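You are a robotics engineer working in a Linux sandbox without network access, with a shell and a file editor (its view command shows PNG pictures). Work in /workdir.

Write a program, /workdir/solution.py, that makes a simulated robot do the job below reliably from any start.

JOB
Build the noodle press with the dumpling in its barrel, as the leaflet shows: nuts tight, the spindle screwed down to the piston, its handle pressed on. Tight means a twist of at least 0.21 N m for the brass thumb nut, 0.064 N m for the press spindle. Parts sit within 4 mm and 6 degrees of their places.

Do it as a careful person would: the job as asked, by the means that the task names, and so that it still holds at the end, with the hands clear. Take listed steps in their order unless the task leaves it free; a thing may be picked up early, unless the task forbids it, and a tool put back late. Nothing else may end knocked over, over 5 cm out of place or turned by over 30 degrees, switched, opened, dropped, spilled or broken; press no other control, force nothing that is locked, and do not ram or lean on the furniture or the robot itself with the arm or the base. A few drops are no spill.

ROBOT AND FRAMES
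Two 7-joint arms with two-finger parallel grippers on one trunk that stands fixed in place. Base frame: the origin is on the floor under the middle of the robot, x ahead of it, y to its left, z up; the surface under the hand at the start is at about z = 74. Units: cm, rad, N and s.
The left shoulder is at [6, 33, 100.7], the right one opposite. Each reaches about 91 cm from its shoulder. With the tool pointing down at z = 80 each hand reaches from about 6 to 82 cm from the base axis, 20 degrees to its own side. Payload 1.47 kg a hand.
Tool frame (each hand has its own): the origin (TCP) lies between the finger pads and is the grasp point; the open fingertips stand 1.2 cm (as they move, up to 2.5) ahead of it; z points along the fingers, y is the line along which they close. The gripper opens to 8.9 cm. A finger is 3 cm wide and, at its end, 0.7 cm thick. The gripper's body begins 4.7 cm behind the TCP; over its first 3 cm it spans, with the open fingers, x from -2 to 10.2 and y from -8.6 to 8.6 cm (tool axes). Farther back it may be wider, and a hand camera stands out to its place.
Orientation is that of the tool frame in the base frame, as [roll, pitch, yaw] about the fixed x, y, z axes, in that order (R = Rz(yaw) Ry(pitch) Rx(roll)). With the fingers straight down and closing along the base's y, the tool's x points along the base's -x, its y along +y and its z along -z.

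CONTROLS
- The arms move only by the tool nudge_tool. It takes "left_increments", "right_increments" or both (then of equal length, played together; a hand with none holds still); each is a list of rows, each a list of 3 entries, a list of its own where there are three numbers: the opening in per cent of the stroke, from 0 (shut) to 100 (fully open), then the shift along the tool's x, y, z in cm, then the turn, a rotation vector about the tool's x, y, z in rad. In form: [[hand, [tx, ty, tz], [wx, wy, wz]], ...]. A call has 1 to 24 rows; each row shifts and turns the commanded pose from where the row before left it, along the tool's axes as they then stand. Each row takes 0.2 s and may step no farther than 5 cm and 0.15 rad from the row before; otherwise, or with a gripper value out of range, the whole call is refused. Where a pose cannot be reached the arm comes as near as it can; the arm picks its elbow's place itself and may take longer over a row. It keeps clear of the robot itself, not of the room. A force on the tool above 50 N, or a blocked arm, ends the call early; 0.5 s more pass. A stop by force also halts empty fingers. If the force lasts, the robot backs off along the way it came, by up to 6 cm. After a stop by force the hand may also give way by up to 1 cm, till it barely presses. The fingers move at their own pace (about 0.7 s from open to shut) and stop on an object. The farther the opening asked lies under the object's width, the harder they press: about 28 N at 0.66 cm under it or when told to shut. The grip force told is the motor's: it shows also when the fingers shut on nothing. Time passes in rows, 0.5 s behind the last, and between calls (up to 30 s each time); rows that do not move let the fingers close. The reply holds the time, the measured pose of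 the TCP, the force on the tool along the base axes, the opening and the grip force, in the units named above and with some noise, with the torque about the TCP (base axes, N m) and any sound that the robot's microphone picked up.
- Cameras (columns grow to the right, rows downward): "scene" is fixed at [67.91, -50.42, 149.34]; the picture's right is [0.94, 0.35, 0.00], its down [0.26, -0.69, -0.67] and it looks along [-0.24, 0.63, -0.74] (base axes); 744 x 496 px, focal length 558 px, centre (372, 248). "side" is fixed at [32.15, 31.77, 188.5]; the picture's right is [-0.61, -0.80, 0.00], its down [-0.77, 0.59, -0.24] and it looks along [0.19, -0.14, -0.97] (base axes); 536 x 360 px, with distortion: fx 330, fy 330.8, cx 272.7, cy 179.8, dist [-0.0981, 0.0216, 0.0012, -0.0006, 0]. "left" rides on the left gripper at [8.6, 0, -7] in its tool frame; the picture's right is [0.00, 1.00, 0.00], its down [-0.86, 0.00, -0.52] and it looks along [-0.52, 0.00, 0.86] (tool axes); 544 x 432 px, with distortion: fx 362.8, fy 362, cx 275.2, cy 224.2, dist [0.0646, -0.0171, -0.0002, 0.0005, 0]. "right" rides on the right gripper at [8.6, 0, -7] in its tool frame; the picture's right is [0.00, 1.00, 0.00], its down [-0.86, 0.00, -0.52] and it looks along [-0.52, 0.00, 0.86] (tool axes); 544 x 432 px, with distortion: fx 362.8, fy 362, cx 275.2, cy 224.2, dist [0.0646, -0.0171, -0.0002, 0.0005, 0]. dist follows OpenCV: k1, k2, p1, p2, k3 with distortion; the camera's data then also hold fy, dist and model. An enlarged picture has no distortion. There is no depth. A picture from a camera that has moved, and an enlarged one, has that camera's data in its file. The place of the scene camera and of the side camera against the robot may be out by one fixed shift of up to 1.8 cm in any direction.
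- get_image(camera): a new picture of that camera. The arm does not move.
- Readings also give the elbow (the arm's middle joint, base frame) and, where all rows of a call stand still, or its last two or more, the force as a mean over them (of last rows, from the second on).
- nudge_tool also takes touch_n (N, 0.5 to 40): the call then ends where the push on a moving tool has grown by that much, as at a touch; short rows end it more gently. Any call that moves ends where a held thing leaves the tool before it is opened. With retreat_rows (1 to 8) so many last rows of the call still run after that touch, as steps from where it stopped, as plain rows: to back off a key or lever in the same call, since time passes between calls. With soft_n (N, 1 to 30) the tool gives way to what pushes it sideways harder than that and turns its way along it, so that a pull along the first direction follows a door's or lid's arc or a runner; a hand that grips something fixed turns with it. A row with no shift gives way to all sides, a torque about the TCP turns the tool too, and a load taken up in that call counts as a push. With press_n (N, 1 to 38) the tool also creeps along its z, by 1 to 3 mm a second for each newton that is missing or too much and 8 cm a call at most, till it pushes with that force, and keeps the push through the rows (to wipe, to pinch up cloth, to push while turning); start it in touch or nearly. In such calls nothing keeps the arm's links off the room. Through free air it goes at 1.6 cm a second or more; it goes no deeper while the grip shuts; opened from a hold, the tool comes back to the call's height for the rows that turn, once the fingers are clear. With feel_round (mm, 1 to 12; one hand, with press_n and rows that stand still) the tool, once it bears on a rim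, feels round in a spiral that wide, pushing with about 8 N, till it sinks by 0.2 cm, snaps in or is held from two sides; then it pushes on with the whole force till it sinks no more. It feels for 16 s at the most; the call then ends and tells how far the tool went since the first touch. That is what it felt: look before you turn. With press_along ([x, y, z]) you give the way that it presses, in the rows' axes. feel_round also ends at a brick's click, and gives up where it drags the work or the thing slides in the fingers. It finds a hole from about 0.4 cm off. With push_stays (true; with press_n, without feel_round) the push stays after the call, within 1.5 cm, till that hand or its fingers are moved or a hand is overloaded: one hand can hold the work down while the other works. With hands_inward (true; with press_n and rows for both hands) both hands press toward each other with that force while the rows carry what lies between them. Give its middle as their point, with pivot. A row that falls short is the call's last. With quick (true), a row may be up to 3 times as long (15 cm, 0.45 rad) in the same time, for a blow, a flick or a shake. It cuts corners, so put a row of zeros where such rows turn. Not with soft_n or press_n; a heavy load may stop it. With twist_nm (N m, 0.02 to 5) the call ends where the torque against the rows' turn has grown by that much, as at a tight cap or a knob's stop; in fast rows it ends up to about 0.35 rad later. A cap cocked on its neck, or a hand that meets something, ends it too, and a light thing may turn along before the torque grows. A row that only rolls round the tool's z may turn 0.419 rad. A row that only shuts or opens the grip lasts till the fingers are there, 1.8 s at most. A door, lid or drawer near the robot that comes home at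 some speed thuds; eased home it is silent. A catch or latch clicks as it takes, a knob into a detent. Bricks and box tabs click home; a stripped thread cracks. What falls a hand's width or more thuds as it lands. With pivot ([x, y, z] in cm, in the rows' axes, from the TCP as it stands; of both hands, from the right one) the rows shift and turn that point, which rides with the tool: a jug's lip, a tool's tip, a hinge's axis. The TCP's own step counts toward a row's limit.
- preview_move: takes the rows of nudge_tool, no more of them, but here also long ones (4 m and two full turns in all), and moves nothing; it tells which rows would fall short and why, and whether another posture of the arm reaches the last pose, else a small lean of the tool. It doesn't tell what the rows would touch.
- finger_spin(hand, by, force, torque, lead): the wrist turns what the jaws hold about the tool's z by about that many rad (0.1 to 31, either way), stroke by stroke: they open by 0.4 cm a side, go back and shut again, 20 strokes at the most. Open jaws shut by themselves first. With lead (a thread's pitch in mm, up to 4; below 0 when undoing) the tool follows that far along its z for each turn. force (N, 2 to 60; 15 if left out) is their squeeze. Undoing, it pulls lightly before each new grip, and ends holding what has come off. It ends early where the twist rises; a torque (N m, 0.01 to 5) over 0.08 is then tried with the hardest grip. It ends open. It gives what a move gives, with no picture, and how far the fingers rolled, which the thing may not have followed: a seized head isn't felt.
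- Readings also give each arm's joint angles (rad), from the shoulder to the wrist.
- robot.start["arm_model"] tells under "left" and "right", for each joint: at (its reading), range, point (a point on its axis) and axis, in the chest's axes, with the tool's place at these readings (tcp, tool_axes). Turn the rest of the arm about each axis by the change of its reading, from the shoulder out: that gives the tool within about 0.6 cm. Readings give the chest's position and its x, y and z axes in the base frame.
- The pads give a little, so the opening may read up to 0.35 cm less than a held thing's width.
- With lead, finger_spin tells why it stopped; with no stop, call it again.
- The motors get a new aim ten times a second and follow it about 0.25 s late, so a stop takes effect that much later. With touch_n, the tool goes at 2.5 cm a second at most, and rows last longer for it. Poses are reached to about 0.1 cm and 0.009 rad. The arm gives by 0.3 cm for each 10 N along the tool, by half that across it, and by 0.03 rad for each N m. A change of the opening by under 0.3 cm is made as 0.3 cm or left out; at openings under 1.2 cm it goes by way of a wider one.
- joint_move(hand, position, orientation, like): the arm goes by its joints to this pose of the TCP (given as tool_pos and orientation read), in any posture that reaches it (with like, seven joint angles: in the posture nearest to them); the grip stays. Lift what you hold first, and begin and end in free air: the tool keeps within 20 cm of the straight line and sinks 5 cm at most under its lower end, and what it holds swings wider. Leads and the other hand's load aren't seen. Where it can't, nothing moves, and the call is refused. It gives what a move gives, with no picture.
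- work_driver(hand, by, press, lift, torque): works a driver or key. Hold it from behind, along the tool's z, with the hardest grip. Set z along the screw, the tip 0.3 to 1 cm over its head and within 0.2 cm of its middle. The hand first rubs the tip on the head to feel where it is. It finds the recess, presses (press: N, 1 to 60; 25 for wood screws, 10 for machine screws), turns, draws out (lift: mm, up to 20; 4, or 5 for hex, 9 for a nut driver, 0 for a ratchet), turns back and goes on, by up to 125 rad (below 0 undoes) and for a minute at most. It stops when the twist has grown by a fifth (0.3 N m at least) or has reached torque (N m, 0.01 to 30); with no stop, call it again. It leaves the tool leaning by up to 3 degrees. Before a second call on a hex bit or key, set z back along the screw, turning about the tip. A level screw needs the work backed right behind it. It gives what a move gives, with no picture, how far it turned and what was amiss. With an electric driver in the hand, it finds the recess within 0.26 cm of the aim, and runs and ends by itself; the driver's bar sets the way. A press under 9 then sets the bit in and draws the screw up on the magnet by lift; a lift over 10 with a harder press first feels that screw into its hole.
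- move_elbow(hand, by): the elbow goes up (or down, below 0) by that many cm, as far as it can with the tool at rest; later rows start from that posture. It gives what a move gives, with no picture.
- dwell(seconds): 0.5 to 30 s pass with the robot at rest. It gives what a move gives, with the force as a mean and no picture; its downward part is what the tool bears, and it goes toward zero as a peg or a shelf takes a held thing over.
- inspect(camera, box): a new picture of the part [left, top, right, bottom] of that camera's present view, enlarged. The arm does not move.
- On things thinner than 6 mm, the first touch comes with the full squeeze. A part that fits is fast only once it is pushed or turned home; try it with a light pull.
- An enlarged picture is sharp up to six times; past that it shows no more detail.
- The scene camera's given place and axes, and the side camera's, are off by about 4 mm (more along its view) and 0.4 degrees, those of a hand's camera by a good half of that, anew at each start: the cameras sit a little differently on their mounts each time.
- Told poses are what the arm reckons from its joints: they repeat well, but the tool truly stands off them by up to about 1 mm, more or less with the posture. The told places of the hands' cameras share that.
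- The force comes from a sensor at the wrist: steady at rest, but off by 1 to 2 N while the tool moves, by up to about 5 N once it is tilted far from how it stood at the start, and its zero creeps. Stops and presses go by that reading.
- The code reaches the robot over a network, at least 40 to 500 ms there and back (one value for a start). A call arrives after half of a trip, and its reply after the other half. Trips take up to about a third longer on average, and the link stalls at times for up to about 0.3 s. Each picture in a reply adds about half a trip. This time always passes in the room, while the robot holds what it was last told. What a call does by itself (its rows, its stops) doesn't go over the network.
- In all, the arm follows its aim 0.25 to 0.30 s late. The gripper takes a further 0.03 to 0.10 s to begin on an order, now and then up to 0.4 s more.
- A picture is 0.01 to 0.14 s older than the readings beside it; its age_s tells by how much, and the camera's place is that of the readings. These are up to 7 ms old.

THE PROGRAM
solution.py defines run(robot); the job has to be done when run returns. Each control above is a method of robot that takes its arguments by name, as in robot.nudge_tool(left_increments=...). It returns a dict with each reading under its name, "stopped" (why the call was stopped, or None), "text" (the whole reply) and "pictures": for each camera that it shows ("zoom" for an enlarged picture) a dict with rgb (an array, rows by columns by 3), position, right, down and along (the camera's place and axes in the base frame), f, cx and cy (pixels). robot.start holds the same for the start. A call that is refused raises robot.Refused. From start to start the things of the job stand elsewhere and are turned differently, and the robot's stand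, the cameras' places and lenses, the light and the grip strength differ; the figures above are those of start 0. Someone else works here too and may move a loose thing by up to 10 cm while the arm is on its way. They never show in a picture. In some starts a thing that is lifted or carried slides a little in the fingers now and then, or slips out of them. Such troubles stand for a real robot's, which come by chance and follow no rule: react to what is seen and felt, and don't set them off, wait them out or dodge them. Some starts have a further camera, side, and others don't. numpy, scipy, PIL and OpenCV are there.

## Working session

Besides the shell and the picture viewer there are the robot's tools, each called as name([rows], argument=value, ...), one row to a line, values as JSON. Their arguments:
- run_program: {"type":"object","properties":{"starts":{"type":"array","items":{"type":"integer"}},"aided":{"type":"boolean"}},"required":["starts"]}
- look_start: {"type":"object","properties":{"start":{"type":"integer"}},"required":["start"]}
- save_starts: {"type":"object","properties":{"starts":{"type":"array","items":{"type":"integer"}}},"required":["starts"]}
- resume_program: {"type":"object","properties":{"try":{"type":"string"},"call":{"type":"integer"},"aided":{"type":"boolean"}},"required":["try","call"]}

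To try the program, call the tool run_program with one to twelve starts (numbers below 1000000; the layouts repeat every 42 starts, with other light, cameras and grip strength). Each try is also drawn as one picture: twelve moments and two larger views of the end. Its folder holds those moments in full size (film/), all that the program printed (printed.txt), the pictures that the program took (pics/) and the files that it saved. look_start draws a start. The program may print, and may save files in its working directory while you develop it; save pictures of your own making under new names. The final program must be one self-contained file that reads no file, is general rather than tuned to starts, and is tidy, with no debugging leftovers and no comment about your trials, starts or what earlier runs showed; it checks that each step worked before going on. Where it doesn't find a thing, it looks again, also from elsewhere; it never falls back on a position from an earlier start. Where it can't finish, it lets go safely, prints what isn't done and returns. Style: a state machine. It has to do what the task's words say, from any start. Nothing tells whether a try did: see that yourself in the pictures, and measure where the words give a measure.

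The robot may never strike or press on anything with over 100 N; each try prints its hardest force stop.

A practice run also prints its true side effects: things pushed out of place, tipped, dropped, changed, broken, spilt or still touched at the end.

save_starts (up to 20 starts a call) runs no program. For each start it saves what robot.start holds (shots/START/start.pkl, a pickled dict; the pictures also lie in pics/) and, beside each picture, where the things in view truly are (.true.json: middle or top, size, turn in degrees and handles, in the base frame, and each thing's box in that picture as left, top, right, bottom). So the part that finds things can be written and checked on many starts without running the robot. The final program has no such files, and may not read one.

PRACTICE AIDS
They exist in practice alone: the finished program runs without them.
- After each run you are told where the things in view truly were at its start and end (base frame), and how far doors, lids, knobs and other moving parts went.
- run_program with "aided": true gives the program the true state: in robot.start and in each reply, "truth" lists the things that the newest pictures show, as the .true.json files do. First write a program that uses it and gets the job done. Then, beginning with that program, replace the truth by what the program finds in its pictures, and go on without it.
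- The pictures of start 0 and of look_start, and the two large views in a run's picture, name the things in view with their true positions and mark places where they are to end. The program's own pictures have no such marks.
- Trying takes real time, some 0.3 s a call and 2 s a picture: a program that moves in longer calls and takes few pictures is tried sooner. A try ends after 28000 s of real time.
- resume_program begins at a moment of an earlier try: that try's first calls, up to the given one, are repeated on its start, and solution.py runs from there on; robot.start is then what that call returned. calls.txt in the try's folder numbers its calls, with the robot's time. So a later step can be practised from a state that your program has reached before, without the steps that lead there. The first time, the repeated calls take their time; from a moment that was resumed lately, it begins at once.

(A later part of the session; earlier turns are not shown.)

run_program(starts=[84,85,86,87,88,89,90,91,92,93,94,95])

```text
start 84: the program ran to its end; ended at 1235 s after 515 calls; force stops 0; side effects: none; picture: runs/047_start84/film.png
truly, at the start (base frame, cm): cast iron press foot middle [61.2, 25.0, 75.6], turned -90.0 degrees; catch dish middle [49.5, 48.2, 75.2], turned -94.0 degrees; three-cornered plate middle [52.4, 68.5, 74.8], turned -94.0 degrees; three-armed yoke middle [67.8, 67.3, 75.4], turned -94.0 degrees; press leg middle [72.2, 6.5, 84.4], turned -90.0 degrees; brass sleeve middle [62.7, 6.5, 79.1], turned -90.0 degrees; press leg middle [72.2, -1.0, 84.4], turned -90.0 degrees; brass sleeve middle [62.7, -1.0, 79.1], turned -90.0 degrees; press leg middle [72.2, -8.5, 84.4], turned -90.0 degrees; brass sleeve middle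 [62.7, -8.5, 79.1], turned -90.0 degrees; holed die cup middle [60.4, 46.3, 75.6], turned -94.0 degrees; press barrel middle [62.7, -18.0, 77.5], turned -90.0 degrees; rice dumpling middle [48.7, -18.0, 76.1], turned -90.0 degrees; press piston middle [54.2, -8.5, 77.0], turned -90.0 degrees; brass thumb nut middle [47.2, 6.5, 75.1], turned -90.0 degrees; brass thumb nut middle [47.2, -1.0, 75.1], turned -90.0 degrees
truly, at the end (base frame, cm): cast iron press foot middle [58.9, 28.0, 75.6], turned -105.0 degrees; catch dish middle [58.9, 27.7, 76.2], turned -93.0 degrees; three-cornered plate middle [60.7, 27.5, 83.6], turned -105.0 degrees; three-armed yoke middle [60.7, 27.5, 94.5], turned -104.0 degrees; press leg middle [65.9, 26.1, 85.4], turned -107.0 degrees; brass sleeve middle [65.9, 26.2, 88.7], turned -58.0 degrees; press leg middle [57.0, 34.9, 85.5], turned -165.0 degrees; brass sleeve middle [57.0, 34.8, 88.8], turned -59.0 degrees; press leg middle [53.9, 22.8, 85.5], turned -45.0 degrees; brass sleeve middle [53.9, 22.8, 88.8], turned -43.0 degrees; holed die cup middle [59.0, 27.9, 84.4], turned 131.0 degrees; press barrel middle [59.0, 27.9, 86.7], turned -104.0 degrees; rice dumpling middle [59.3, 27.8, 85.3], turned -179.0 degrees; press piston middle [59.1, 27.9, 89.6], turned -77.0 degrees; brass thumb nut middle [65.9, 26.1, 95.0], turned -128.0 degrees; brass thumb nut middle [52.6, 16.3, 74.7], turned 85.0 degrees
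  (call 183, ALIGN)
dumpling: the left hand fell short: stopped in row 16 (left hand): the held thing left the tool; the commanded pose is now the measured one
  (call 193, SEAT)
dumpling: it is not in the fingers
  (call 198, CHECK)
dumpling: it is not in its place
  jump dumpling [-0.05 -0.    1.05] in SEARCH (call 205)
  (call 399, REACH)
nut: it is not where it was
  (call 417, ALIGN)
nut: the left hand fell short: stopped in row 8 (left hand): the held thing left the tool; the commanded pose is now the measured one
  jump nut [ 0.58 -0.18  0.  ] in REACH (call 428)
  (call 428, REACH)
nut: it is not where it was
  jump nut [0.01 0.06 0.97] in SEARCH (call 452)
  jump nut [ 0.12 -0.31  1.06] in SEARCH (call 452)
  jump nut [ 0.41 -0.42  0.  ] in REACH (call 468)
  (call 468, REACH)
nut: it is not where it was
  jump nut [-0.05 -0.05  0.54] in SEARCH (call 480)
  jump nut [-0.    0.01  1.  ] in SEARCH (call 480)
  jump nut [0.07 0.5  0.05] in SEARCH (call 480)
  (call 492, ALIGN)
nut: the left hand fell short: stopped in row 10 (left hand): the held thing left the tool; the commanded pose is now the measured one
  jump nut [0.15 0.03 1.5 ] in SEARCH (call 500)
  jump nut [-0.08  0.08  1.19] in SEARCH (call 500)
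  jump nut [-0.03 -0.01  1.45] in SEARCH (call 500)
  (call 500, CHOOSE)
nut: no hand can bring the nut to the press
  jump nut [0.03 0.01 1.42] in SEARCH (call 507)
  jump nut [-0.11  0.02  1.23] in SEARCH (call 507)
  jump nut [-0.16  0.04  1.52] in SEARCH (call 507)
  jump nut [-0.17  0.06  0.59] in SEARCH (call 507)
  (call 507, CHOOSE)
nut: no hand can bring the nut to the press
  jump nut [0.03 0.02 1.42] in SEARCH (call 514)
  jump nut [-0.13  0.03  1.23] in SEARCH (call 514)
  jump nut [-0.18  0.02  1.51] in SEARCH (call 514)
  jump nut [-0.16 -0.01  0.53] in SEARCH (call 514)
  (call 514, CHOOSE)
nut: no hand can bring the nut to the press
Not done: nut, nut, spindle, handle
clock 1234.9 calls 515 left to do 4

start 85: the program ran to its end; ended at 1364 s after 634 calls; force stops 0; side effects: none; picture: runs/047_start85/film.png
truly, at the start (base frame, cm): cast iron press foot middle [56.2, 10.0, 75.6], turned -90.0 degrees; catch dish middle [45.7, 30.0, 75.2], turned -90.0 degrees; three-cornered plate middle [47.0, 50.5, 74.8], turned -90.0 degrees; three-armed yoke middle [62.5, 50.5, 75.4], turned -90.0 degrees; press leg middle [67.2, -8.5, 84.4], turned -90.0 degrees; brass sleeve middle [57.7, -8.5, 79.1], turned -90.0 degrees; press leg middle [67.2, -16.0, 84.4], turned -90.0 degrees; brass sleeve middle [57.7, -16.0, 79.1], turned -90.0 degrees; press leg middle [67.2, -23.5, 84.4], turned -90.0 degrees; brass sleeve middle [57.7, -23.5, 79.1], turned -90.0 degrees; holed die cup middle [56.7, 29.0, 75.6], turned -90.0 degrees; press barrel middle [57.7, -33.0, 77.5], turned -90.0 degrees; rice dumpling middle [43.7, -33.0, 76.1], turned -90.0 degrees; press piston middle [49.2, -23.5, 77.0], turned -90.0 degrees; brass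 thumb nut middle [42.2, -8.5, 75.1], turned -90.0 degrees; brass thumb nut middle [42.2, -16.0, 75.1], turned -90.0 degrees
truly, at the end (base frame, cm): cast iron press foot middle [56.2, 10.0, 75.6], turned -90.0 degrees; catch dish middle [56.1, 10.0, 76.2], turned -89.0 degrees; three-cornered plate middle [58.0, 10.1, 83.6], turned -90.0 degrees; three-armed yoke middle [58.0, 10.0, 94.5], turned -90.0 degrees; press leg middle [63.4, 10.0, 85.4], turned -2.0 degrees; brass sleeve middle [63.4, 10.0, 88.7], turned -60.0 degrees; press leg middle [52.6, 16.2, 85.4], turned 28.0 degrees; brass sleeve middle [52.6, 16.2, 88.7], turned -29.0 degrees; press leg middle [52.6, 3.8, 85.4], turned -31.0 degrees; brass sleeve middle [52.7, 3.8, 88.7], turned -61.0 degrees; holed die cup middle [56.2, 10.1, 84.4], turned -91.0 degrees; press barrel middle [56.3, 10.2, 86.7], turned 0.0 degrees; rice dumpling middle [56.5, 10.0, 85.3], turned -129.0 degrees; press piston middle [56.2, 10.2, 89.6], turned -119.0 degrees; brass thumb nut middle [63.4, 10.0, 95.0], turned -111.0 degrees; brass thumb nut middle [52.6, 16.2, 95.0], turned -172.0 degrees
  long seat cup (call 156)
The noodle press is built.
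clock 1363.9 calls 634 left to do 0

start 86: the program ran to its end; ended at 1286 s after 663 calls; force stops 0; side effects: none; picture: runs/047_start86/film.png
truly, at the start (base frame, cm): cast iron press foot middle [61.2, 15.0, 75.6], turned -90.0 degrees; catch dish middle [51.1, 36.1, 75.2], turned -88.0 degrees; three-cornered plate middle [51.7, 56.6, 74.8], turned -88.0 degrees; three-armed yoke middle [67.2, 57.2, 75.4], turned -88.0 degrees; press leg middle [72.2, -3.5, 84.4], turned -90.0 degrees; brass sleeve middle [62.7, -3.5, 79.1], turned -90.0 degrees; press leg middle [72.2, -11.0, 84.4], turned -90.0 degrees; brass sleeve middle [62.7, -11.0, 79.1], turned -90.0 degrees; press leg middle [72.2, -18.5, 84.4], turned -90.0 degrees; brass sleeve middle [62.7, -18.5, 79.1], turned -90.0 degrees; holed die cup middle [62.1, 35.5, 75.6], turned -88.0 degrees; press barrel middle [62.7, -28.0, 77.5], turned -90.0 degrees; rice dumpling middle [48.7, -28.0, 76.1], turned -90.0 degrees; press piston middle [54.2, -18.5, 77.0], turned -90.0 degrees; brass thumb nut middle [47.2, -3.5, 75.1], turned -90.0 degrees; brass thumb nut middle [47.2, -11.0, 75.1], turned -90.0 degrees
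truly, at the end (base frame, cm): cast iron press foot middle [61.2, 15.0, 75.6], turned -90.0 degrees; catch dish middle [61.2, 15.1, 76.2], turned -71.0 degrees; three-cornered plate middle [60.3, 13.4, 83.6], turned 150.0 degrees; three-armed yoke middle [63.0, 15.0, 94.5], turned -90.0 degrees; press leg middle [68.4, 15.0, 85.4], turned -92.0 degrees; brass sleeve middle [68.4, 15.0, 88.7], turned -49.0 degrees; press leg middle [57.6, 21.2, 85.4], turned 28.0 degrees; brass sleeve middle [57.6, 21.2, 88.7], turned -29.0 degrees; press leg middle [57.6, 8.8, 85.4], turned -32.0 degrees; brass sleeve middle [57.6, 8.8, 88.7], turned 1.0 degrees; holed die cup middle [61.2, 14.9, 84.4], turned 153.0 degrees; press barrel middle [61.1, 14.9, 86.7], turned 15.0 degrees; rice dumpling middle [61.2, 14.8, 85.3], turned -106.0 degrees; press piston middle [61.1, 15.0, 89.6], turned -135.0 degrees; brass thumb nut middle [68.4, 15.0, 95.0], turned -115.0 degrees; brass thumb nut middle [57.6, 21.2, 95.0], turned -171.0 degrees
  (call 121, GRASP)
plate: it is not in the fingers
  jump plate [ 0.51 -0.2   0.13] in SEARCH (call 129)
  jump plate [-0.01 -0.7  -0.04] in SEARCH (call 129)
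  jump plate [-0.63 -0.03 -0.03] in SEARCH (call 129)
  jump plate [ 0.23  0.34 -0.7 ] in SEARCH (call 129)
  (call 407, GRASP)
nut: it is not in the fingers
  long seat handle (call 657)
The noodle press is built.
clock 1286.3 calls 663 left to do 0

start 87: the program ran to its end; ended at 1305 s after 616 calls; force stops 0; side effects: none; picture: runs/047_start87/film.png
truly, at the start (base frame, cm): cast iron press foot middle [61.2, 25.0, 75.6], turned -90.0 degrees; catch dish middle [49.8, 46.4, 75.2], turned -92.0 degrees; three-cornered plate middle [51.7, 66.8, 74.8], turned -92.0 degrees; three-armed yoke middle [67.2, 66.4, 75.4], turned -92.0 degrees; press leg middle [72.3, 6.3, 84.4], turned -91.0 degrees; brass sleeve middle [62.8, 6.4, 79.1], turned -91.0 degrees; press leg middle [72.2, -1.2, 84.4], turned -91.0 degrees; brass sleeve middle [62.7, -1.1, 79.1], turned -91.0 degrees; press leg middle [72.1, -8.7, 84.4], turned -91.0 degrees; brass sleeve middle [62.6, -8.6, 79.1], turned -91.0 degrees; holed die cup middle [60.8, 45.0, 75.6], turned -92.0 degrees; press barrel middle [62.5, -18.1, 77.5], turned -91.0 degrees; rice dumpling middle [48.5, -18.0, 76.1], turned -91.0 degrees; press piston middle [54.1, -8.5, 77.0], turned -91.0 degrees; brass thumb nut middle [47.3, 6.5, 75.1], turned -91.0 degrees; brass thumb nut middle [47.2, -1.0, 75.1], turned -91.0 degrees
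truly, at the end (base frame, cm): cast iron press foot middle [61.2, 25.0, 75.6], turned -90.0 degrees; catch dish middle [61.2, 25.0, 76.2], turned -77.0 degrees; three-cornered plate middle [63.0, 25.0, 83.6], turned -90.0 degrees; three-armed yoke middle [63.0, 25.0, 94.5], turned -90.0 degrees; press leg middle [68.4, 25.0, 85.4], turned -92.0 degrees; brass sleeve middle [68.4, 25.0, 88.7], turned -45.0 degrees; press leg middle [57.6, 31.2, 85.4], turned -152.0 degrees; brass sleeve middle [57.7, 31.2, 88.7], turned -46.0 degrees; press leg middle [57.6, 18.8, 85.4], turned -32.0 degrees; brass sleeve middle [57.6, 18.8, 88.7], turned -30.0 degrees; holed die cup middle [61.2, 25.0, 84.4], turned 136.0 degrees; press barrel middle [61.3, 25.1, 86.7], turned -91.0 degrees; rice dumpling middle [61.2, 25.0, 85.3], turned -81.0 degrees; press piston middle [61.4, 25.1, 89.6], turned -61.0 degrees; brass thumb nut middle [68.4, 25.0, 95.0], turned -115.0 degrees; brass thumb nut middle [57.6, 31.2, 95.0], turned -113.0 degrees
  (call 134, REACH)
cup: it is not where it was
  jump cup [-0.22 -0.49  0.45] in SEARCH (call 141)
  jump cup [ 0.21 -0.12 -0.54] in SEARCH (call 141)
  jump cup [-0.37  0.04  0.45] in SEARCH (call 141)
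  long seat handle (call 611)
The noodle press is built.
clock 1305.2 calls 616 left to do 0

start 88: the program ran to its end; ended at 1283 s after 621 calls; force stops 0; side effects: none; picture: runs/047_start88/film.png
truly, at the start (base frame, cm): cast iron press foot middle [51.2, 25.0, 75.6], turned -90.0 degrees; catch dish middle [41.4, 46.1, 75.2], turned -89.0 degrees; three-cornered plate middle [42.3, 66.6, 74.8], turned -89.0 degrees; three-armed yoke middle [57.8, 66.9, 75.4], turned -89.0 degrees; press leg middle [62.2, 6.5, 84.4], turned -90.0 degrees; brass sleeve middle [52.7, 6.5, 79.1], turned -90.0 degrees; press leg middle [62.2, -1.0, 84.4], turned -90.0 degrees; brass sleeve middle [52.7, -1.0, 79.1], turned -90.0 degrees; press leg middle [62.2, -8.5, 84.4], turned -90.0 degrees; brass sleeve middle [52.7, -8.5, 79.1], turned -90.0 degrees; holed die cup middle [52.4, 45.3, 75.6], turned -89.0 degrees; press barrel middle [52.7, -18.0, 77.5], turned -90.0 degrees; rice dumpling middle [38.7, -18.0, 76.1], turned -90.0 degrees; press piston middle [44.2, -8.5, 77.0], turned -90.0 degrees; brass thumb nut middle [37.2, 6.5, 75.1], turned -90.0 degrees; brass thumb nut middle [37.2, -1.0, 75.1], turned -90.0 degrees
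truly, at the end (base frame, cm): cast iron press foot middle [51.2, 25.0, 75.6], turned -90.0 degrees; catch dish middle [51.2, 25.1, 76.2], turned -74.0 degrees; three-cornered plate middle [53.0, 25.1, 83.6], turned -90.0 degrees; three-armed yoke middle [53.0, 25.0, 94.5], turned -90.0 degrees; press leg middle [58.4, 25.0, 85.4], turned -2.0 degrees; brass sleeve middle [58.4, 25.0, 88.7], turned -59.0 degrees; press leg middle [47.6, 31.2, 85.4], turned -62.0 degrees; brass sleeve middle [47.6, 31.3, 88.7], turned -44.0 degrees; press leg middle [47.6, 18.8, 85.4], turned -122.0 degrees; brass sleeve middle [47.6, 18.7, 88.7], turned -58.0 degrees; holed die cup middle [51.3, 25.1, 84.4], turned 151.0 degrees; press barrel middle [51.3, 25.1, 86.7], turned -106.0 degrees; rice dumpling middle [51.3, 25.0, 85.3], turned -81.0 degrees; press piston middle [51.3, 25.0, 89.6], turned -45.0 degrees; brass thumb nut middle [58.4, 25.0, 95.0], turned -125.0 degrees; brass thumb nut middle [47.6, 31.2, 95.0], turned -114.0 degrees
  long seat cup (call 149)
  long seat barrel (call 176)
  long seat piston (call 219)
  long seat handle (call 616)
The noodle press is built.
clock 1283.2 calls 621 left to do 0

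start 89: the program ran to its end; ended at 1418 s after 632 calls; force stops 0; side effects: none; picture: runs/047_start89/film.png
truly, at the start (base frame, cm): cast iron press foot middle [57.5, 25.5, 75.6], turned -89.0 degrees; catch dish middle [45.6, 45.7, 75.2], turned -89.0 degrees; three-cornered plate middle [46.6, 66.2, 74.8], turned -89.0 degrees; three-armed yoke middle [62.1, 66.4, 75.4], turned -89.0 degrees; press leg middle [66.4, 7.3, 84.4], turned -88.0 degrees; brass sleeve middle [56.9, 6.9, 79.1], turned -88.0 degrees; press leg middle [66.7, -0.2, 84.4], turned -88.0 degrees; brass sleeve middle [57.2, -0.5, 79.1], turned -88.0 degrees; press leg middle [67.0, -7.7, 84.4], turned -88.0 degrees; brass sleeve middle [57.5, -8.0, 79.1], turned -88.0 degrees; holed die cup middle [56.7, 44.9, 75.6], turned -89.0 degrees; press barrel middle [57.8, -17.5, 77.5], turned -88.0 degrees; rice dumpling middle [43.9, -18.0, 76.1], turned -88.0 degrees; press piston middle [49.0, -8.4, 77.0], turned -88.0 degrees; brass thumb nut middle [41.5, 6.4, 75.1], turned -88.0 degrees; brass thumb nut middle [41.7, -1.1, 75.1], turned -88.0 degrees
truly, at the end (base frame, cm): cast iron press foot middle [57.5, 25.5, 75.6], turned -89.0 degrees; catch dish middle [57.5, 25.8, 76.2], turned -76.0 degrees; three-cornered plate middle [59.3, 25.5, 83.6], turned -89.0 degrees; three-armed yoke middle [59.3, 25.5, 94.5], turned -89.0 degrees; press leg middle [64.7, 25.6, 85.4], turned -1.0 degrees; brass sleeve middle [64.7, 25.6, 88.7], turned -40.0 degrees; press leg middle [53.8, 31.7, 85.4], turned -59.0 degrees; brass sleeve middle [53.8, 31.6, 88.7], turned -35.0 degrees; press leg middle [54.0, 19.2, 85.4], turned -31.0 degrees; brass sleeve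 middle [53.9, 19.2, 88.7], turned -54.0 degrees; holed die cup middle [57.4, 25.5, 84.4], turned 152.0 degrees; press barrel middle [57.5, 25.5, 86.7], turned 78.0 degrees; rice dumpling middle [57.5, 25.5, 85.3], turned -79.0 degrees; press piston middle [57.6, 25.4, 89.6], turned -57.0 degrees; brass thumb nut middle [64.7, 25.6, 95.0], turned -110.0 degrees; brass thumb nut middle [53.8, 31.7, 95.0], turned -84.0 degrees
  (call 375, REACH)
nut: it is not where it was
  long seat nut (call 481)
  long seat spindle (call 561)
  long seat handle (call 627)
The noodle press is built.
clock 1417.7 calls 632 left to do 0

start 90: the program ran to its end; ended at 1374 s after 629 calls; force stops 0; side effects: none; picture: runs/047_start90/film.png
truly, at the start (base frame, cm): cast iron press foot middle [53.8, 10.1, 75.6], turned -92.0 degrees; catch dish middle [46.0, 30.4, 75.2], turned -89.0 degrees; three-cornered plate middle [46.9, 51.0, 74.8], turned -89.0 degrees; three-armed yoke middle [62.4, 51.3, 75.4], turned -89.0 degrees; press leg middle [67.2, -8.5, 84.4], turned -90.0 degrees; brass sleeve middle [57.7, -8.5, 79.1], turned -90.0 degrees; press leg middle [67.2, -16.0, 84.4], turned -90.0 degrees; brass sleeve middle [57.7, -16.0, 79.1], turned -90.0 degrees; press leg middle [67.2, -23.5, 84.4], turned -90.0 degrees; brass sleeve middle [57.7, -23.5, 79.1], turned -90.0 degrees; holed die cup middle [57.0, 29.7, 75.6], turned -89.0 degrees; press barrel middle [57.7, -33.0, 77.5], turned -90.0 degrees; rice dumpling middle [43.7, -33.0, 76.1], turned -90.0 degrees; press piston middle [49.2, -23.5, 77.0], turned -90.0 degrees; brass thumb nut middle [42.2, -8.5, 75.1], turned -90.0 degrees; brass thumb nut middle [42.2, -16.0, 75.1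], turned -90.0 degrees
truly, at the end (base frame, cm): cast iron press foot middle [53.8, 10.1, 75.6], turned -92.0 degrees; catch dish middle [53.8, 10.1, 76.2], turned -91.0 degrees; three-cornered plate middle [55.5, 10.0, 83.6], turned -92.0 degrees; three-armed yoke middle [55.6, 10.0, 94.5], turned -92.0 degrees; press leg middle [61.0, 9.8, 85.4], turned -4.0 degrees; brass sleeve middle [61.0, 9.8, 88.7], turned -61.0 degrees; press leg middle [50.4, 16.5, 85.4], turned 26.0 degrees; brass sleeve middle [50.5, 16.5, 88.7], turned -30.0 degrees; press leg middle [49.9, 4.0, 85.4], turned -34.0 degrees; brass sleeve middle [50.0, 4.0, 88.7], turned -63.0 degrees; holed die cup middle [53.7, 10.0, 84.4], turned -92.0 degrees; press barrel middle [53.8, 10.1, 86.7], turned -2.0 degrees; rice dumpling middle [53.8, 10.2, 85.3], turned -33.0 degrees; press piston middle [53.8, 10.2, 89.6], turned -47.0 degrees; brass thumb nut middle [61.0, 9.8, 95.0], turned -117.0 degrees; brass thumb nut middle [50.4, 16.4, 95.0], turned -173.0 degrees
  long seat cup (call 151)
  long seat handle (call 624)
The noodle press is built.
clock 1373.5 calls 629 left to do 0

start 91: the program ran to its end; ended at 1274 s after 618 calls; force stops 0; side effects: none; picture: runs/047_start91/film.png
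truly, at the start (base frame, cm): cast iron press foot middle [51.2, 20.0, 75.6], turned -90.0 degrees; catch dish middle [40.7, 40.0, 75.2], turned -90.0 degrees; three-cornered plate middle [42.0, 60.5, 74.8], turned -90.0 degrees; three-armed yoke middle [57.5, 60.5, 75.4], turned -90.0 degrees; press leg middle [62.2, 1.5, 84.4], turned -90.0 degrees; brass sleeve middle [52.7, 1.5, 79.1], turned -90.0 degrees; press leg middle [62.2, -6.0, 84.4], turned -90.0 degrees; brass sleeve middle [52.7, -6.0, 79.1], turned -90.0 degrees; press leg middle [62.2, -13.5, 84.4], turned -90.0 degrees; brass sleeve middle [52.7, -13.5, 79.1], turned -90.0 degrees; holed die cup middle [51.7, 39.0, 75.6], turned -90.0 degrees; press barrel middle [52.7, -23.0, 77.5], turned -90.0 degrees; rice dumpling middle [38.7, -23.0, 76.1], turned -90.0 degrees; press piston middle [44.2, -13.5, 77.0], turned -90.0 degrees; brass thumb nut middle [37.2, 1.5, 75.1], turned -90.0 degrees; brass thumb nut middle [37.2, -6.0, 75.1], turned -90.0 degrees
truly, at the end (base frame, cm): cast iron press foot middle [51.2, 20.0, 75.6], turned -90.0 degrees; catch dish middle [51.2, 20.1, 76.2], turned -76.0 degrees; three-cornered plate middle [53.0, 20.0, 83.6], turned -90.0 degrees; three-armed yoke middle [53.0, 20.0, 94.5], turned -90.0 degrees; press leg middle [58.4, 20.0, 85.4], turned -2.0 degrees; brass sleeve middle [58.4, 20.0, 88.7], turned -60.0 degrees; press leg middle [47.6, 26.3, 85.4], turned -62.0 degrees; brass sleeve middle [47.6, 26.3, 88.7], turned -60.0 degrees; press leg middle [47.6, 13.8, 85.4], turned -32.0 degrees; brass sleeve middle [47.6, 13.8, 88.7], turned -75.0 degrees; holed die cup middle [51.2, 20.1, 84.4], turned 150.0 degrees; press barrel middle [51.3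, 20.1, 86.7], turned -105.0 degrees; rice dumpling middle [51.3, 20.2, 85.3], turned -82.0 degrees; press piston middle [51.3, 20.1, 89.6], turned -45.0 degrees; brass thumb nut middle [58.4, 20.0, 95.0], turned -115.0 degrees; brass thumb nut middle [47.6, 26.3, 95.0], turned -175.0 degrees
  jump leg [0.01 0.02 1.01] in CHECK (call 86)
  long seat cup (call 150)
  long seat handle (call 613)
The noodle press is built.
clock 1274.0 calls 618 left to do 0

start 92: the program ran to its end; ended at 1478 s after 667 calls; force stops 0; side effects: none; picture: runs/047_start92/film.png
truly, at the start (base frame, cm): cast iron press foot middle [56.2, 15.0, 75.6], turned -90.0 degrees; catch dish middle [44.2, 37.3, 75.2], turned -89.0 degrees; three-cornered plate middle [45.2, 57.8, 74.8], turned -89.0 degrees; three-armed yoke middle [60.7, 58.0, 75.4], turned -89.0 degrees; press leg middle [67.2, -3.5, 84.4], turned -90.0 degrees; brass sleeve middle [57.7, -3.5, 79.1], turned -90.0 degrees; press leg middle [67.2, -11.0, 84.4], turned -90.0 degrees; brass sleeve middle [57.7, -11.0, 79.1], turned -90.0 degrees; press leg middle [67.2, -18.5, 84.4], turned -90.0 degrees; brass sleeve middle [57.7, -18.5, 79.1], turned -90.0 degrees; holed die cup middle [55.2, 36.5, 75.6], turned -89.0 degrees; press barrel middle [57.7, -28.0, 77.5], turned -90.0 degrees; rice dumpling middle [43.7, -28.0, 76.1], turned -90.0 degrees; press piston middle [49.2, -18.5, 77.0], turned -90.0 degrees; brass thumb nut middle [42.2, -3.5, 75.1], turned -90.0 degrees; brass thumb nut middle [42.2, -11.0, 75.1], turned -90.0 degrees
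truly, at the end (base frame, cm): cast iron press foot middle [56.0, 15.0, 75.6], turned -90.0 degrees; catch dish middle [56.1, 15.2, 76.2], turned -73.0 degrees; three-cornered plate middle [57.9, 15.0, 83.6], turned -90.0 degrees; three-armed yoke middle [57.8, 15.0, 94.5], turned -90.0 degrees; press leg middle [63.2, 15.0, 85.4], turned -91.0 degrees; brass sleeve middle [63.2, 15.0, 88.7], turned -59.0 degrees; press leg middle [52.4, 21.2, 85.4], turned 28.0 degrees; brass sleeve middle [52.4, 21.2, 88.7], turned -59.0 degrees; press leg middle [52.4, 8.7, 85.4], turned -32.0 degrees; brass sleeve middle [52.5, 8.7, 88.7], turned -61.0 degrees; holed die cup middle [56.1, 15.0, 84.4], turned 150.0 degrees; press barrel middle [56.2, 15.0, 86.7], turned 30.0 degrees; rice dumpling middle [56.4, 15.1, 85.3], turned -137.0 degrees; press piston middle [56.2, 15.0, 89.6], turned -45.0 degrees; brass thumb nut middle [63.2, 15.0, 95.0], turned -113.0 degrees; brass thumb nut middle [52.4, 21.2, 95.0], turned -128.0 degrees
  (call 184, GRASP)
dumpling: the left hand fell short: stopped in row 1 (left hand): the held thing left the tool; the commanded pose is now the measured one
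  jump dumpling [-0.1   0.01 -0.53] in SEARCH (call 195)
  (call 206, GRASP)
dumpling: it is not in the fingers
  long seat spindle (call 603)
The noodle press is built.
clock 1477.5 calls 667 left to do 0

start 93: the program ran to its end; ended at 1292 s after 623 calls; force stops 0; side effects: none; picture: runs/047_start93/film.png
truly, at the start (base frame, cm): cast iron press foot middle [46.2, 20.0, 75.6], turned -90.0 degrees; catch dish middle [35.7, 40.0, 75.2], turned -90.0 degrees; three-cornered plate middle [37.0, 60.5, 74.8], turned -90.0 degrees; three-armed yoke middle [52.5, 60.5, 75.4], turned -90.0 degrees; press leg middle [57.2, 1.5, 84.4], turned -90.0 degrees; brass sleeve middle [47.7, 1.5, 79.1], turned -90.0 degrees; press leg middle [57.2, -6.0, 84.4], turned -90.0 degrees; brass sleeve middle [47.7, -6.0, 79.1], turned -90.0 degrees; press leg middle [57.2, -13.5, 84.4], turned -90.0 degrees; brass sleeve middle [47.7, -13.5, 79.1], turned -90.0 degrees; holed die cup middle [46.7, 39.0, 75.6], turned -90.0 degrees; press barrel middle [47.7, -23.0, 77.5], turned -90.0 degrees; rice dumpling middle [33.7, -23.0, 76.1], turned -90.0 degrees; press piston middle [39.2, -13.5, 77.0], turned -90.0 degrees; brass thumb nut middle [32.2, 1.5, 75.1], turned -90.0 degrees; brass thumb nut middle [32.2, -6.0, 75.1], turned -90.0 degrees
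truly, at the end (base frame, cm): cast iron press foot middle [46.2, 20.0, 75.6], turned -90.0 degrees; catch dish middle [46.2, 20.1, 76.2], turned -74.0 degrees; three-cornered plate middle [48.0, 20.0, 83.6], turned -91.0 degrees; three-armed yoke middle [48.0, 20.0, 94.5], turned -90.0 degrees; press leg middle [53.4, 20.0, 85.4], turned -92.0 degrees; brass sleeve middle [53.4, 20.0, 88.7], turned -53.0 degrees; press leg middle [42.6, 26.2, 85.4], turned -62.0 degrees; brass sleeve middle [42.7, 26.2, 88.7], turned -59.0 degrees; press leg middle [42.6, 13.8, 85.4], turned -32.0 degrees; brass sleeve middle [42.6, 13.8, 88.7], turned -72.0 degrees; holed die cup middle [46.2, 20.0, 84.4], turned 153.0 degrees; press barrel middle [46.3, 19.9, 86.7], turned -106.0 degrees; rice dumpling middle [46.2, 20.0, 85.3], turned -84.0 degrees; press piston middle [46.4, 19.9, 89.6], turned -45.0 degrees; brass thumb nut middle [53.4, 20.0, 95.0], turned -114.0 degrees; brass thumb nut middle [42.6, 26.2, 95.0], turned -141.0 degrees
  long seat cup (call 151)
  jump sleeve [ 0.08 -0.07 -2.61] in ALIGN (call 224)
The noodle press is built.
clock 1291.9 calls 623 left to do 0

start 94: the program ran to its end; ended at 1383 s after 629 calls; force stops 0; side effects: none; picture: runs/047_start94/film.png
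truly, at the start (base frame, cm): cast iron press foot middle [50.3, 25.1, 75.6], turned -93.0 degrees; catch dish middle [41.3, 46.2, 75.2], turned -89.0 degrees; three-cornered plate middle [42.2, 66.7, 74.8], turned -89.0 degrees; three-armed yoke middle [57.7, 67.0, 75.4], turned -89.0 degrees; press leg middle [62.2, 6.5, 84.4], turned -90.0 degrees; brass sleeve middle [52.7, 6.5, 79.1], turned -90.0 degrees; press leg middle [62.2, -1.0, 84.4], turned -90.0 degrees; brass sleeve middle [52.7, -1.0, 79.1], turned -90.0 degrees; press leg middle [62.2, -8.5, 84.4], turned -90.0 degrees; brass sleeve middle [52.7, -8.5, 79.1], turned -90.0 degrees; holed die cup middle [52.3, 45.4, 75.6], turned -89.0 degrees; press barrel middle [52.7, -18.0, 77.5], turned -90.0 degrees; rice dumpling middle [38.7, -18.0, 76.1], turned -90.0 degrees; press piston middle [44.2, -8.5, 77.0], turned -90.0 degrees; brass thumb nut middle [37.2, 6.5, 75.1], turned -90.0 degrees; brass thumb nut middle [37.2, -1.0, 75.1], turned -90.0 degrees
truly, at the end (base frame, cm): cast iron press foot middle [50.3, 25.0, 75.6], turned -93.0 degrees; catch dish middle [50.3, 25.1, 76.2], turned -75.0 degrees; three-cornered plate middle [52.0, 24.9, 83.6], turned -93.0 degrees; three-armed yoke middle [52.1, 25.0, 94.5], turned -93.0 degrees; press leg middle [57.5, 24.6, 85.4], turned -5.0 degrees; brass sleeve middle [57.5, 24.6, 88.7], turned -47.0 degrees; press leg middle [47.1, 31.5, 85.4], turned -65.0 degrees; brass sleeve middle [47.1, 31.5, 88.7], turned -45.0 degrees; press leg middle [46.3, 19.0, 85.4], turned -36.0 degrees; brass sleeve middle [46.4, 19.1, 88.7], turned -61.0 degrees; holed die cup middle [50.3, 25.0, 84.4], turned 148.0 degrees; press barrel middle [50.3, 24.9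, 86.7], turned -104.0 degrees; rice dumpling middle [50.3, 24.9, 85.3], turned -86.0 degrees; press piston middle [50.4, 25.0, 89.6], turned -48.0 degrees; brass thumb nut middle [57.5, 24.6, 95.0], turned -117.0 degrees; brass thumb nut middle [47.1, 31.5, 95.0], turned -117.0 degrees
  long seat plate (call 128)
  long seat cup (call 156)
  long seat piston (call 219)
  long seat nut (call 475)
  long seat handle (call 624)
The noodle press is built.
clock 1383.2 calls 629 left to do 0

start 95: the program ran to its end; ended at 1510 s after 635 calls; force stops 0; side effects: none; picture: runs/047_start95/film.png
truly, at the start (base frame, cm): cast iron press foot middle [55.0, 10.1, 75.6], turned -88.0 degrees; catch dish middle [45.6, 30.6, 75.2], turned -90.0 degrees; three-cornered plate middle [47.0, 51.1, 74.8], turned -90.0 degrees; three-armed yoke middle [62.5, 51.0, 75.4], turned -90.0 degrees; press leg middle [67.2, -8.5, 84.4], turned -90.0 degrees; brass sleeve middle [57.7, -8.5, 79.1], turned -90.0 degrees; press leg middle [67.2, -16.0, 84.4], turned -90.0 degrees; brass sleeve middle [57.7, -16.0, 79.1], turned -90.0 degrees; press leg middle [67.2, -23.5, 84.4], turned -90.0 degrees; brass sleeve middle [57.7, -23.5, 79.1], turned -90.0 degrees; holed die cup middle [56.6, 29.5, 75.6], turned -90.0 degrees; press barrel middle [57.7, -33.0, 77.5], turned -90.0 degrees; rice dumpling middle [43.7, -33.0, 76.1], turned -90.0 degrees; press piston middle [49.2, -23.5, 77.0], turned -90.0 degrees; brass thumb nut middle [42.2, -8.5, 75.1], turned -90.0 degrees; brass thumb nut middle [42.2, -16.0, 75.1], turned -90.0 degrees
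truly, at the end (base frame, cm): cast iron press foot middle [55.0, 10.1, 75.6], turned -88.0 degrees; catch dish middle [55.0, 10.1, 76.2], turned -85.0 degrees; three-cornered plate middle [56.8, 10.1, 83.6], turned -88.0 degrees; three-armed yoke middle [56.8, 10.1, 94.5], turned -88.0 degrees; press leg middle [62.2, 10.3, 85.4], turned 0.0 degrees; brass sleeve middle [62.2, 10.2, 88.7], turned -72.0 degrees; press leg middle [51.2, 16.2, 85.4], turned 30.0 degrees; brass sleeve middle [51.2, 16.2, 88.7], turned -103.0 degrees; press leg middle [51.6, 3.7, 85.4], turned -30.0 degrees; brass sleeve middle [51.6, 3.7, 88.7], turned -74.0 degrees; holed die cup middle [54.9, 10.0, 84.4], turned -146.0 degrees; press barrel middle [55.0, 10.1, 86.7], turned -58.0 degrees; rice dumpling middle [54.9, 10.2, 85.3], turned -27.0 degrees; press piston middle [55.1, 10.1, 89.6], turned -118.0 degrees; brass thumb nut middle [62.2, 10.3, 95.0], turned -111.0 degrees; brass thumb nut middle [51.2, 16.2, 95.0], turned -170.0 degrees
  (call 133, REACH)
cup: it is not where it was
  jump cup [0.01 0.18 0.53] in SEARCH (call 140)
  long seat cup (call 160)
  long seat handle (call 630)
The noodle press is built.
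clock 1509.3 calls 635 left to do 0
```

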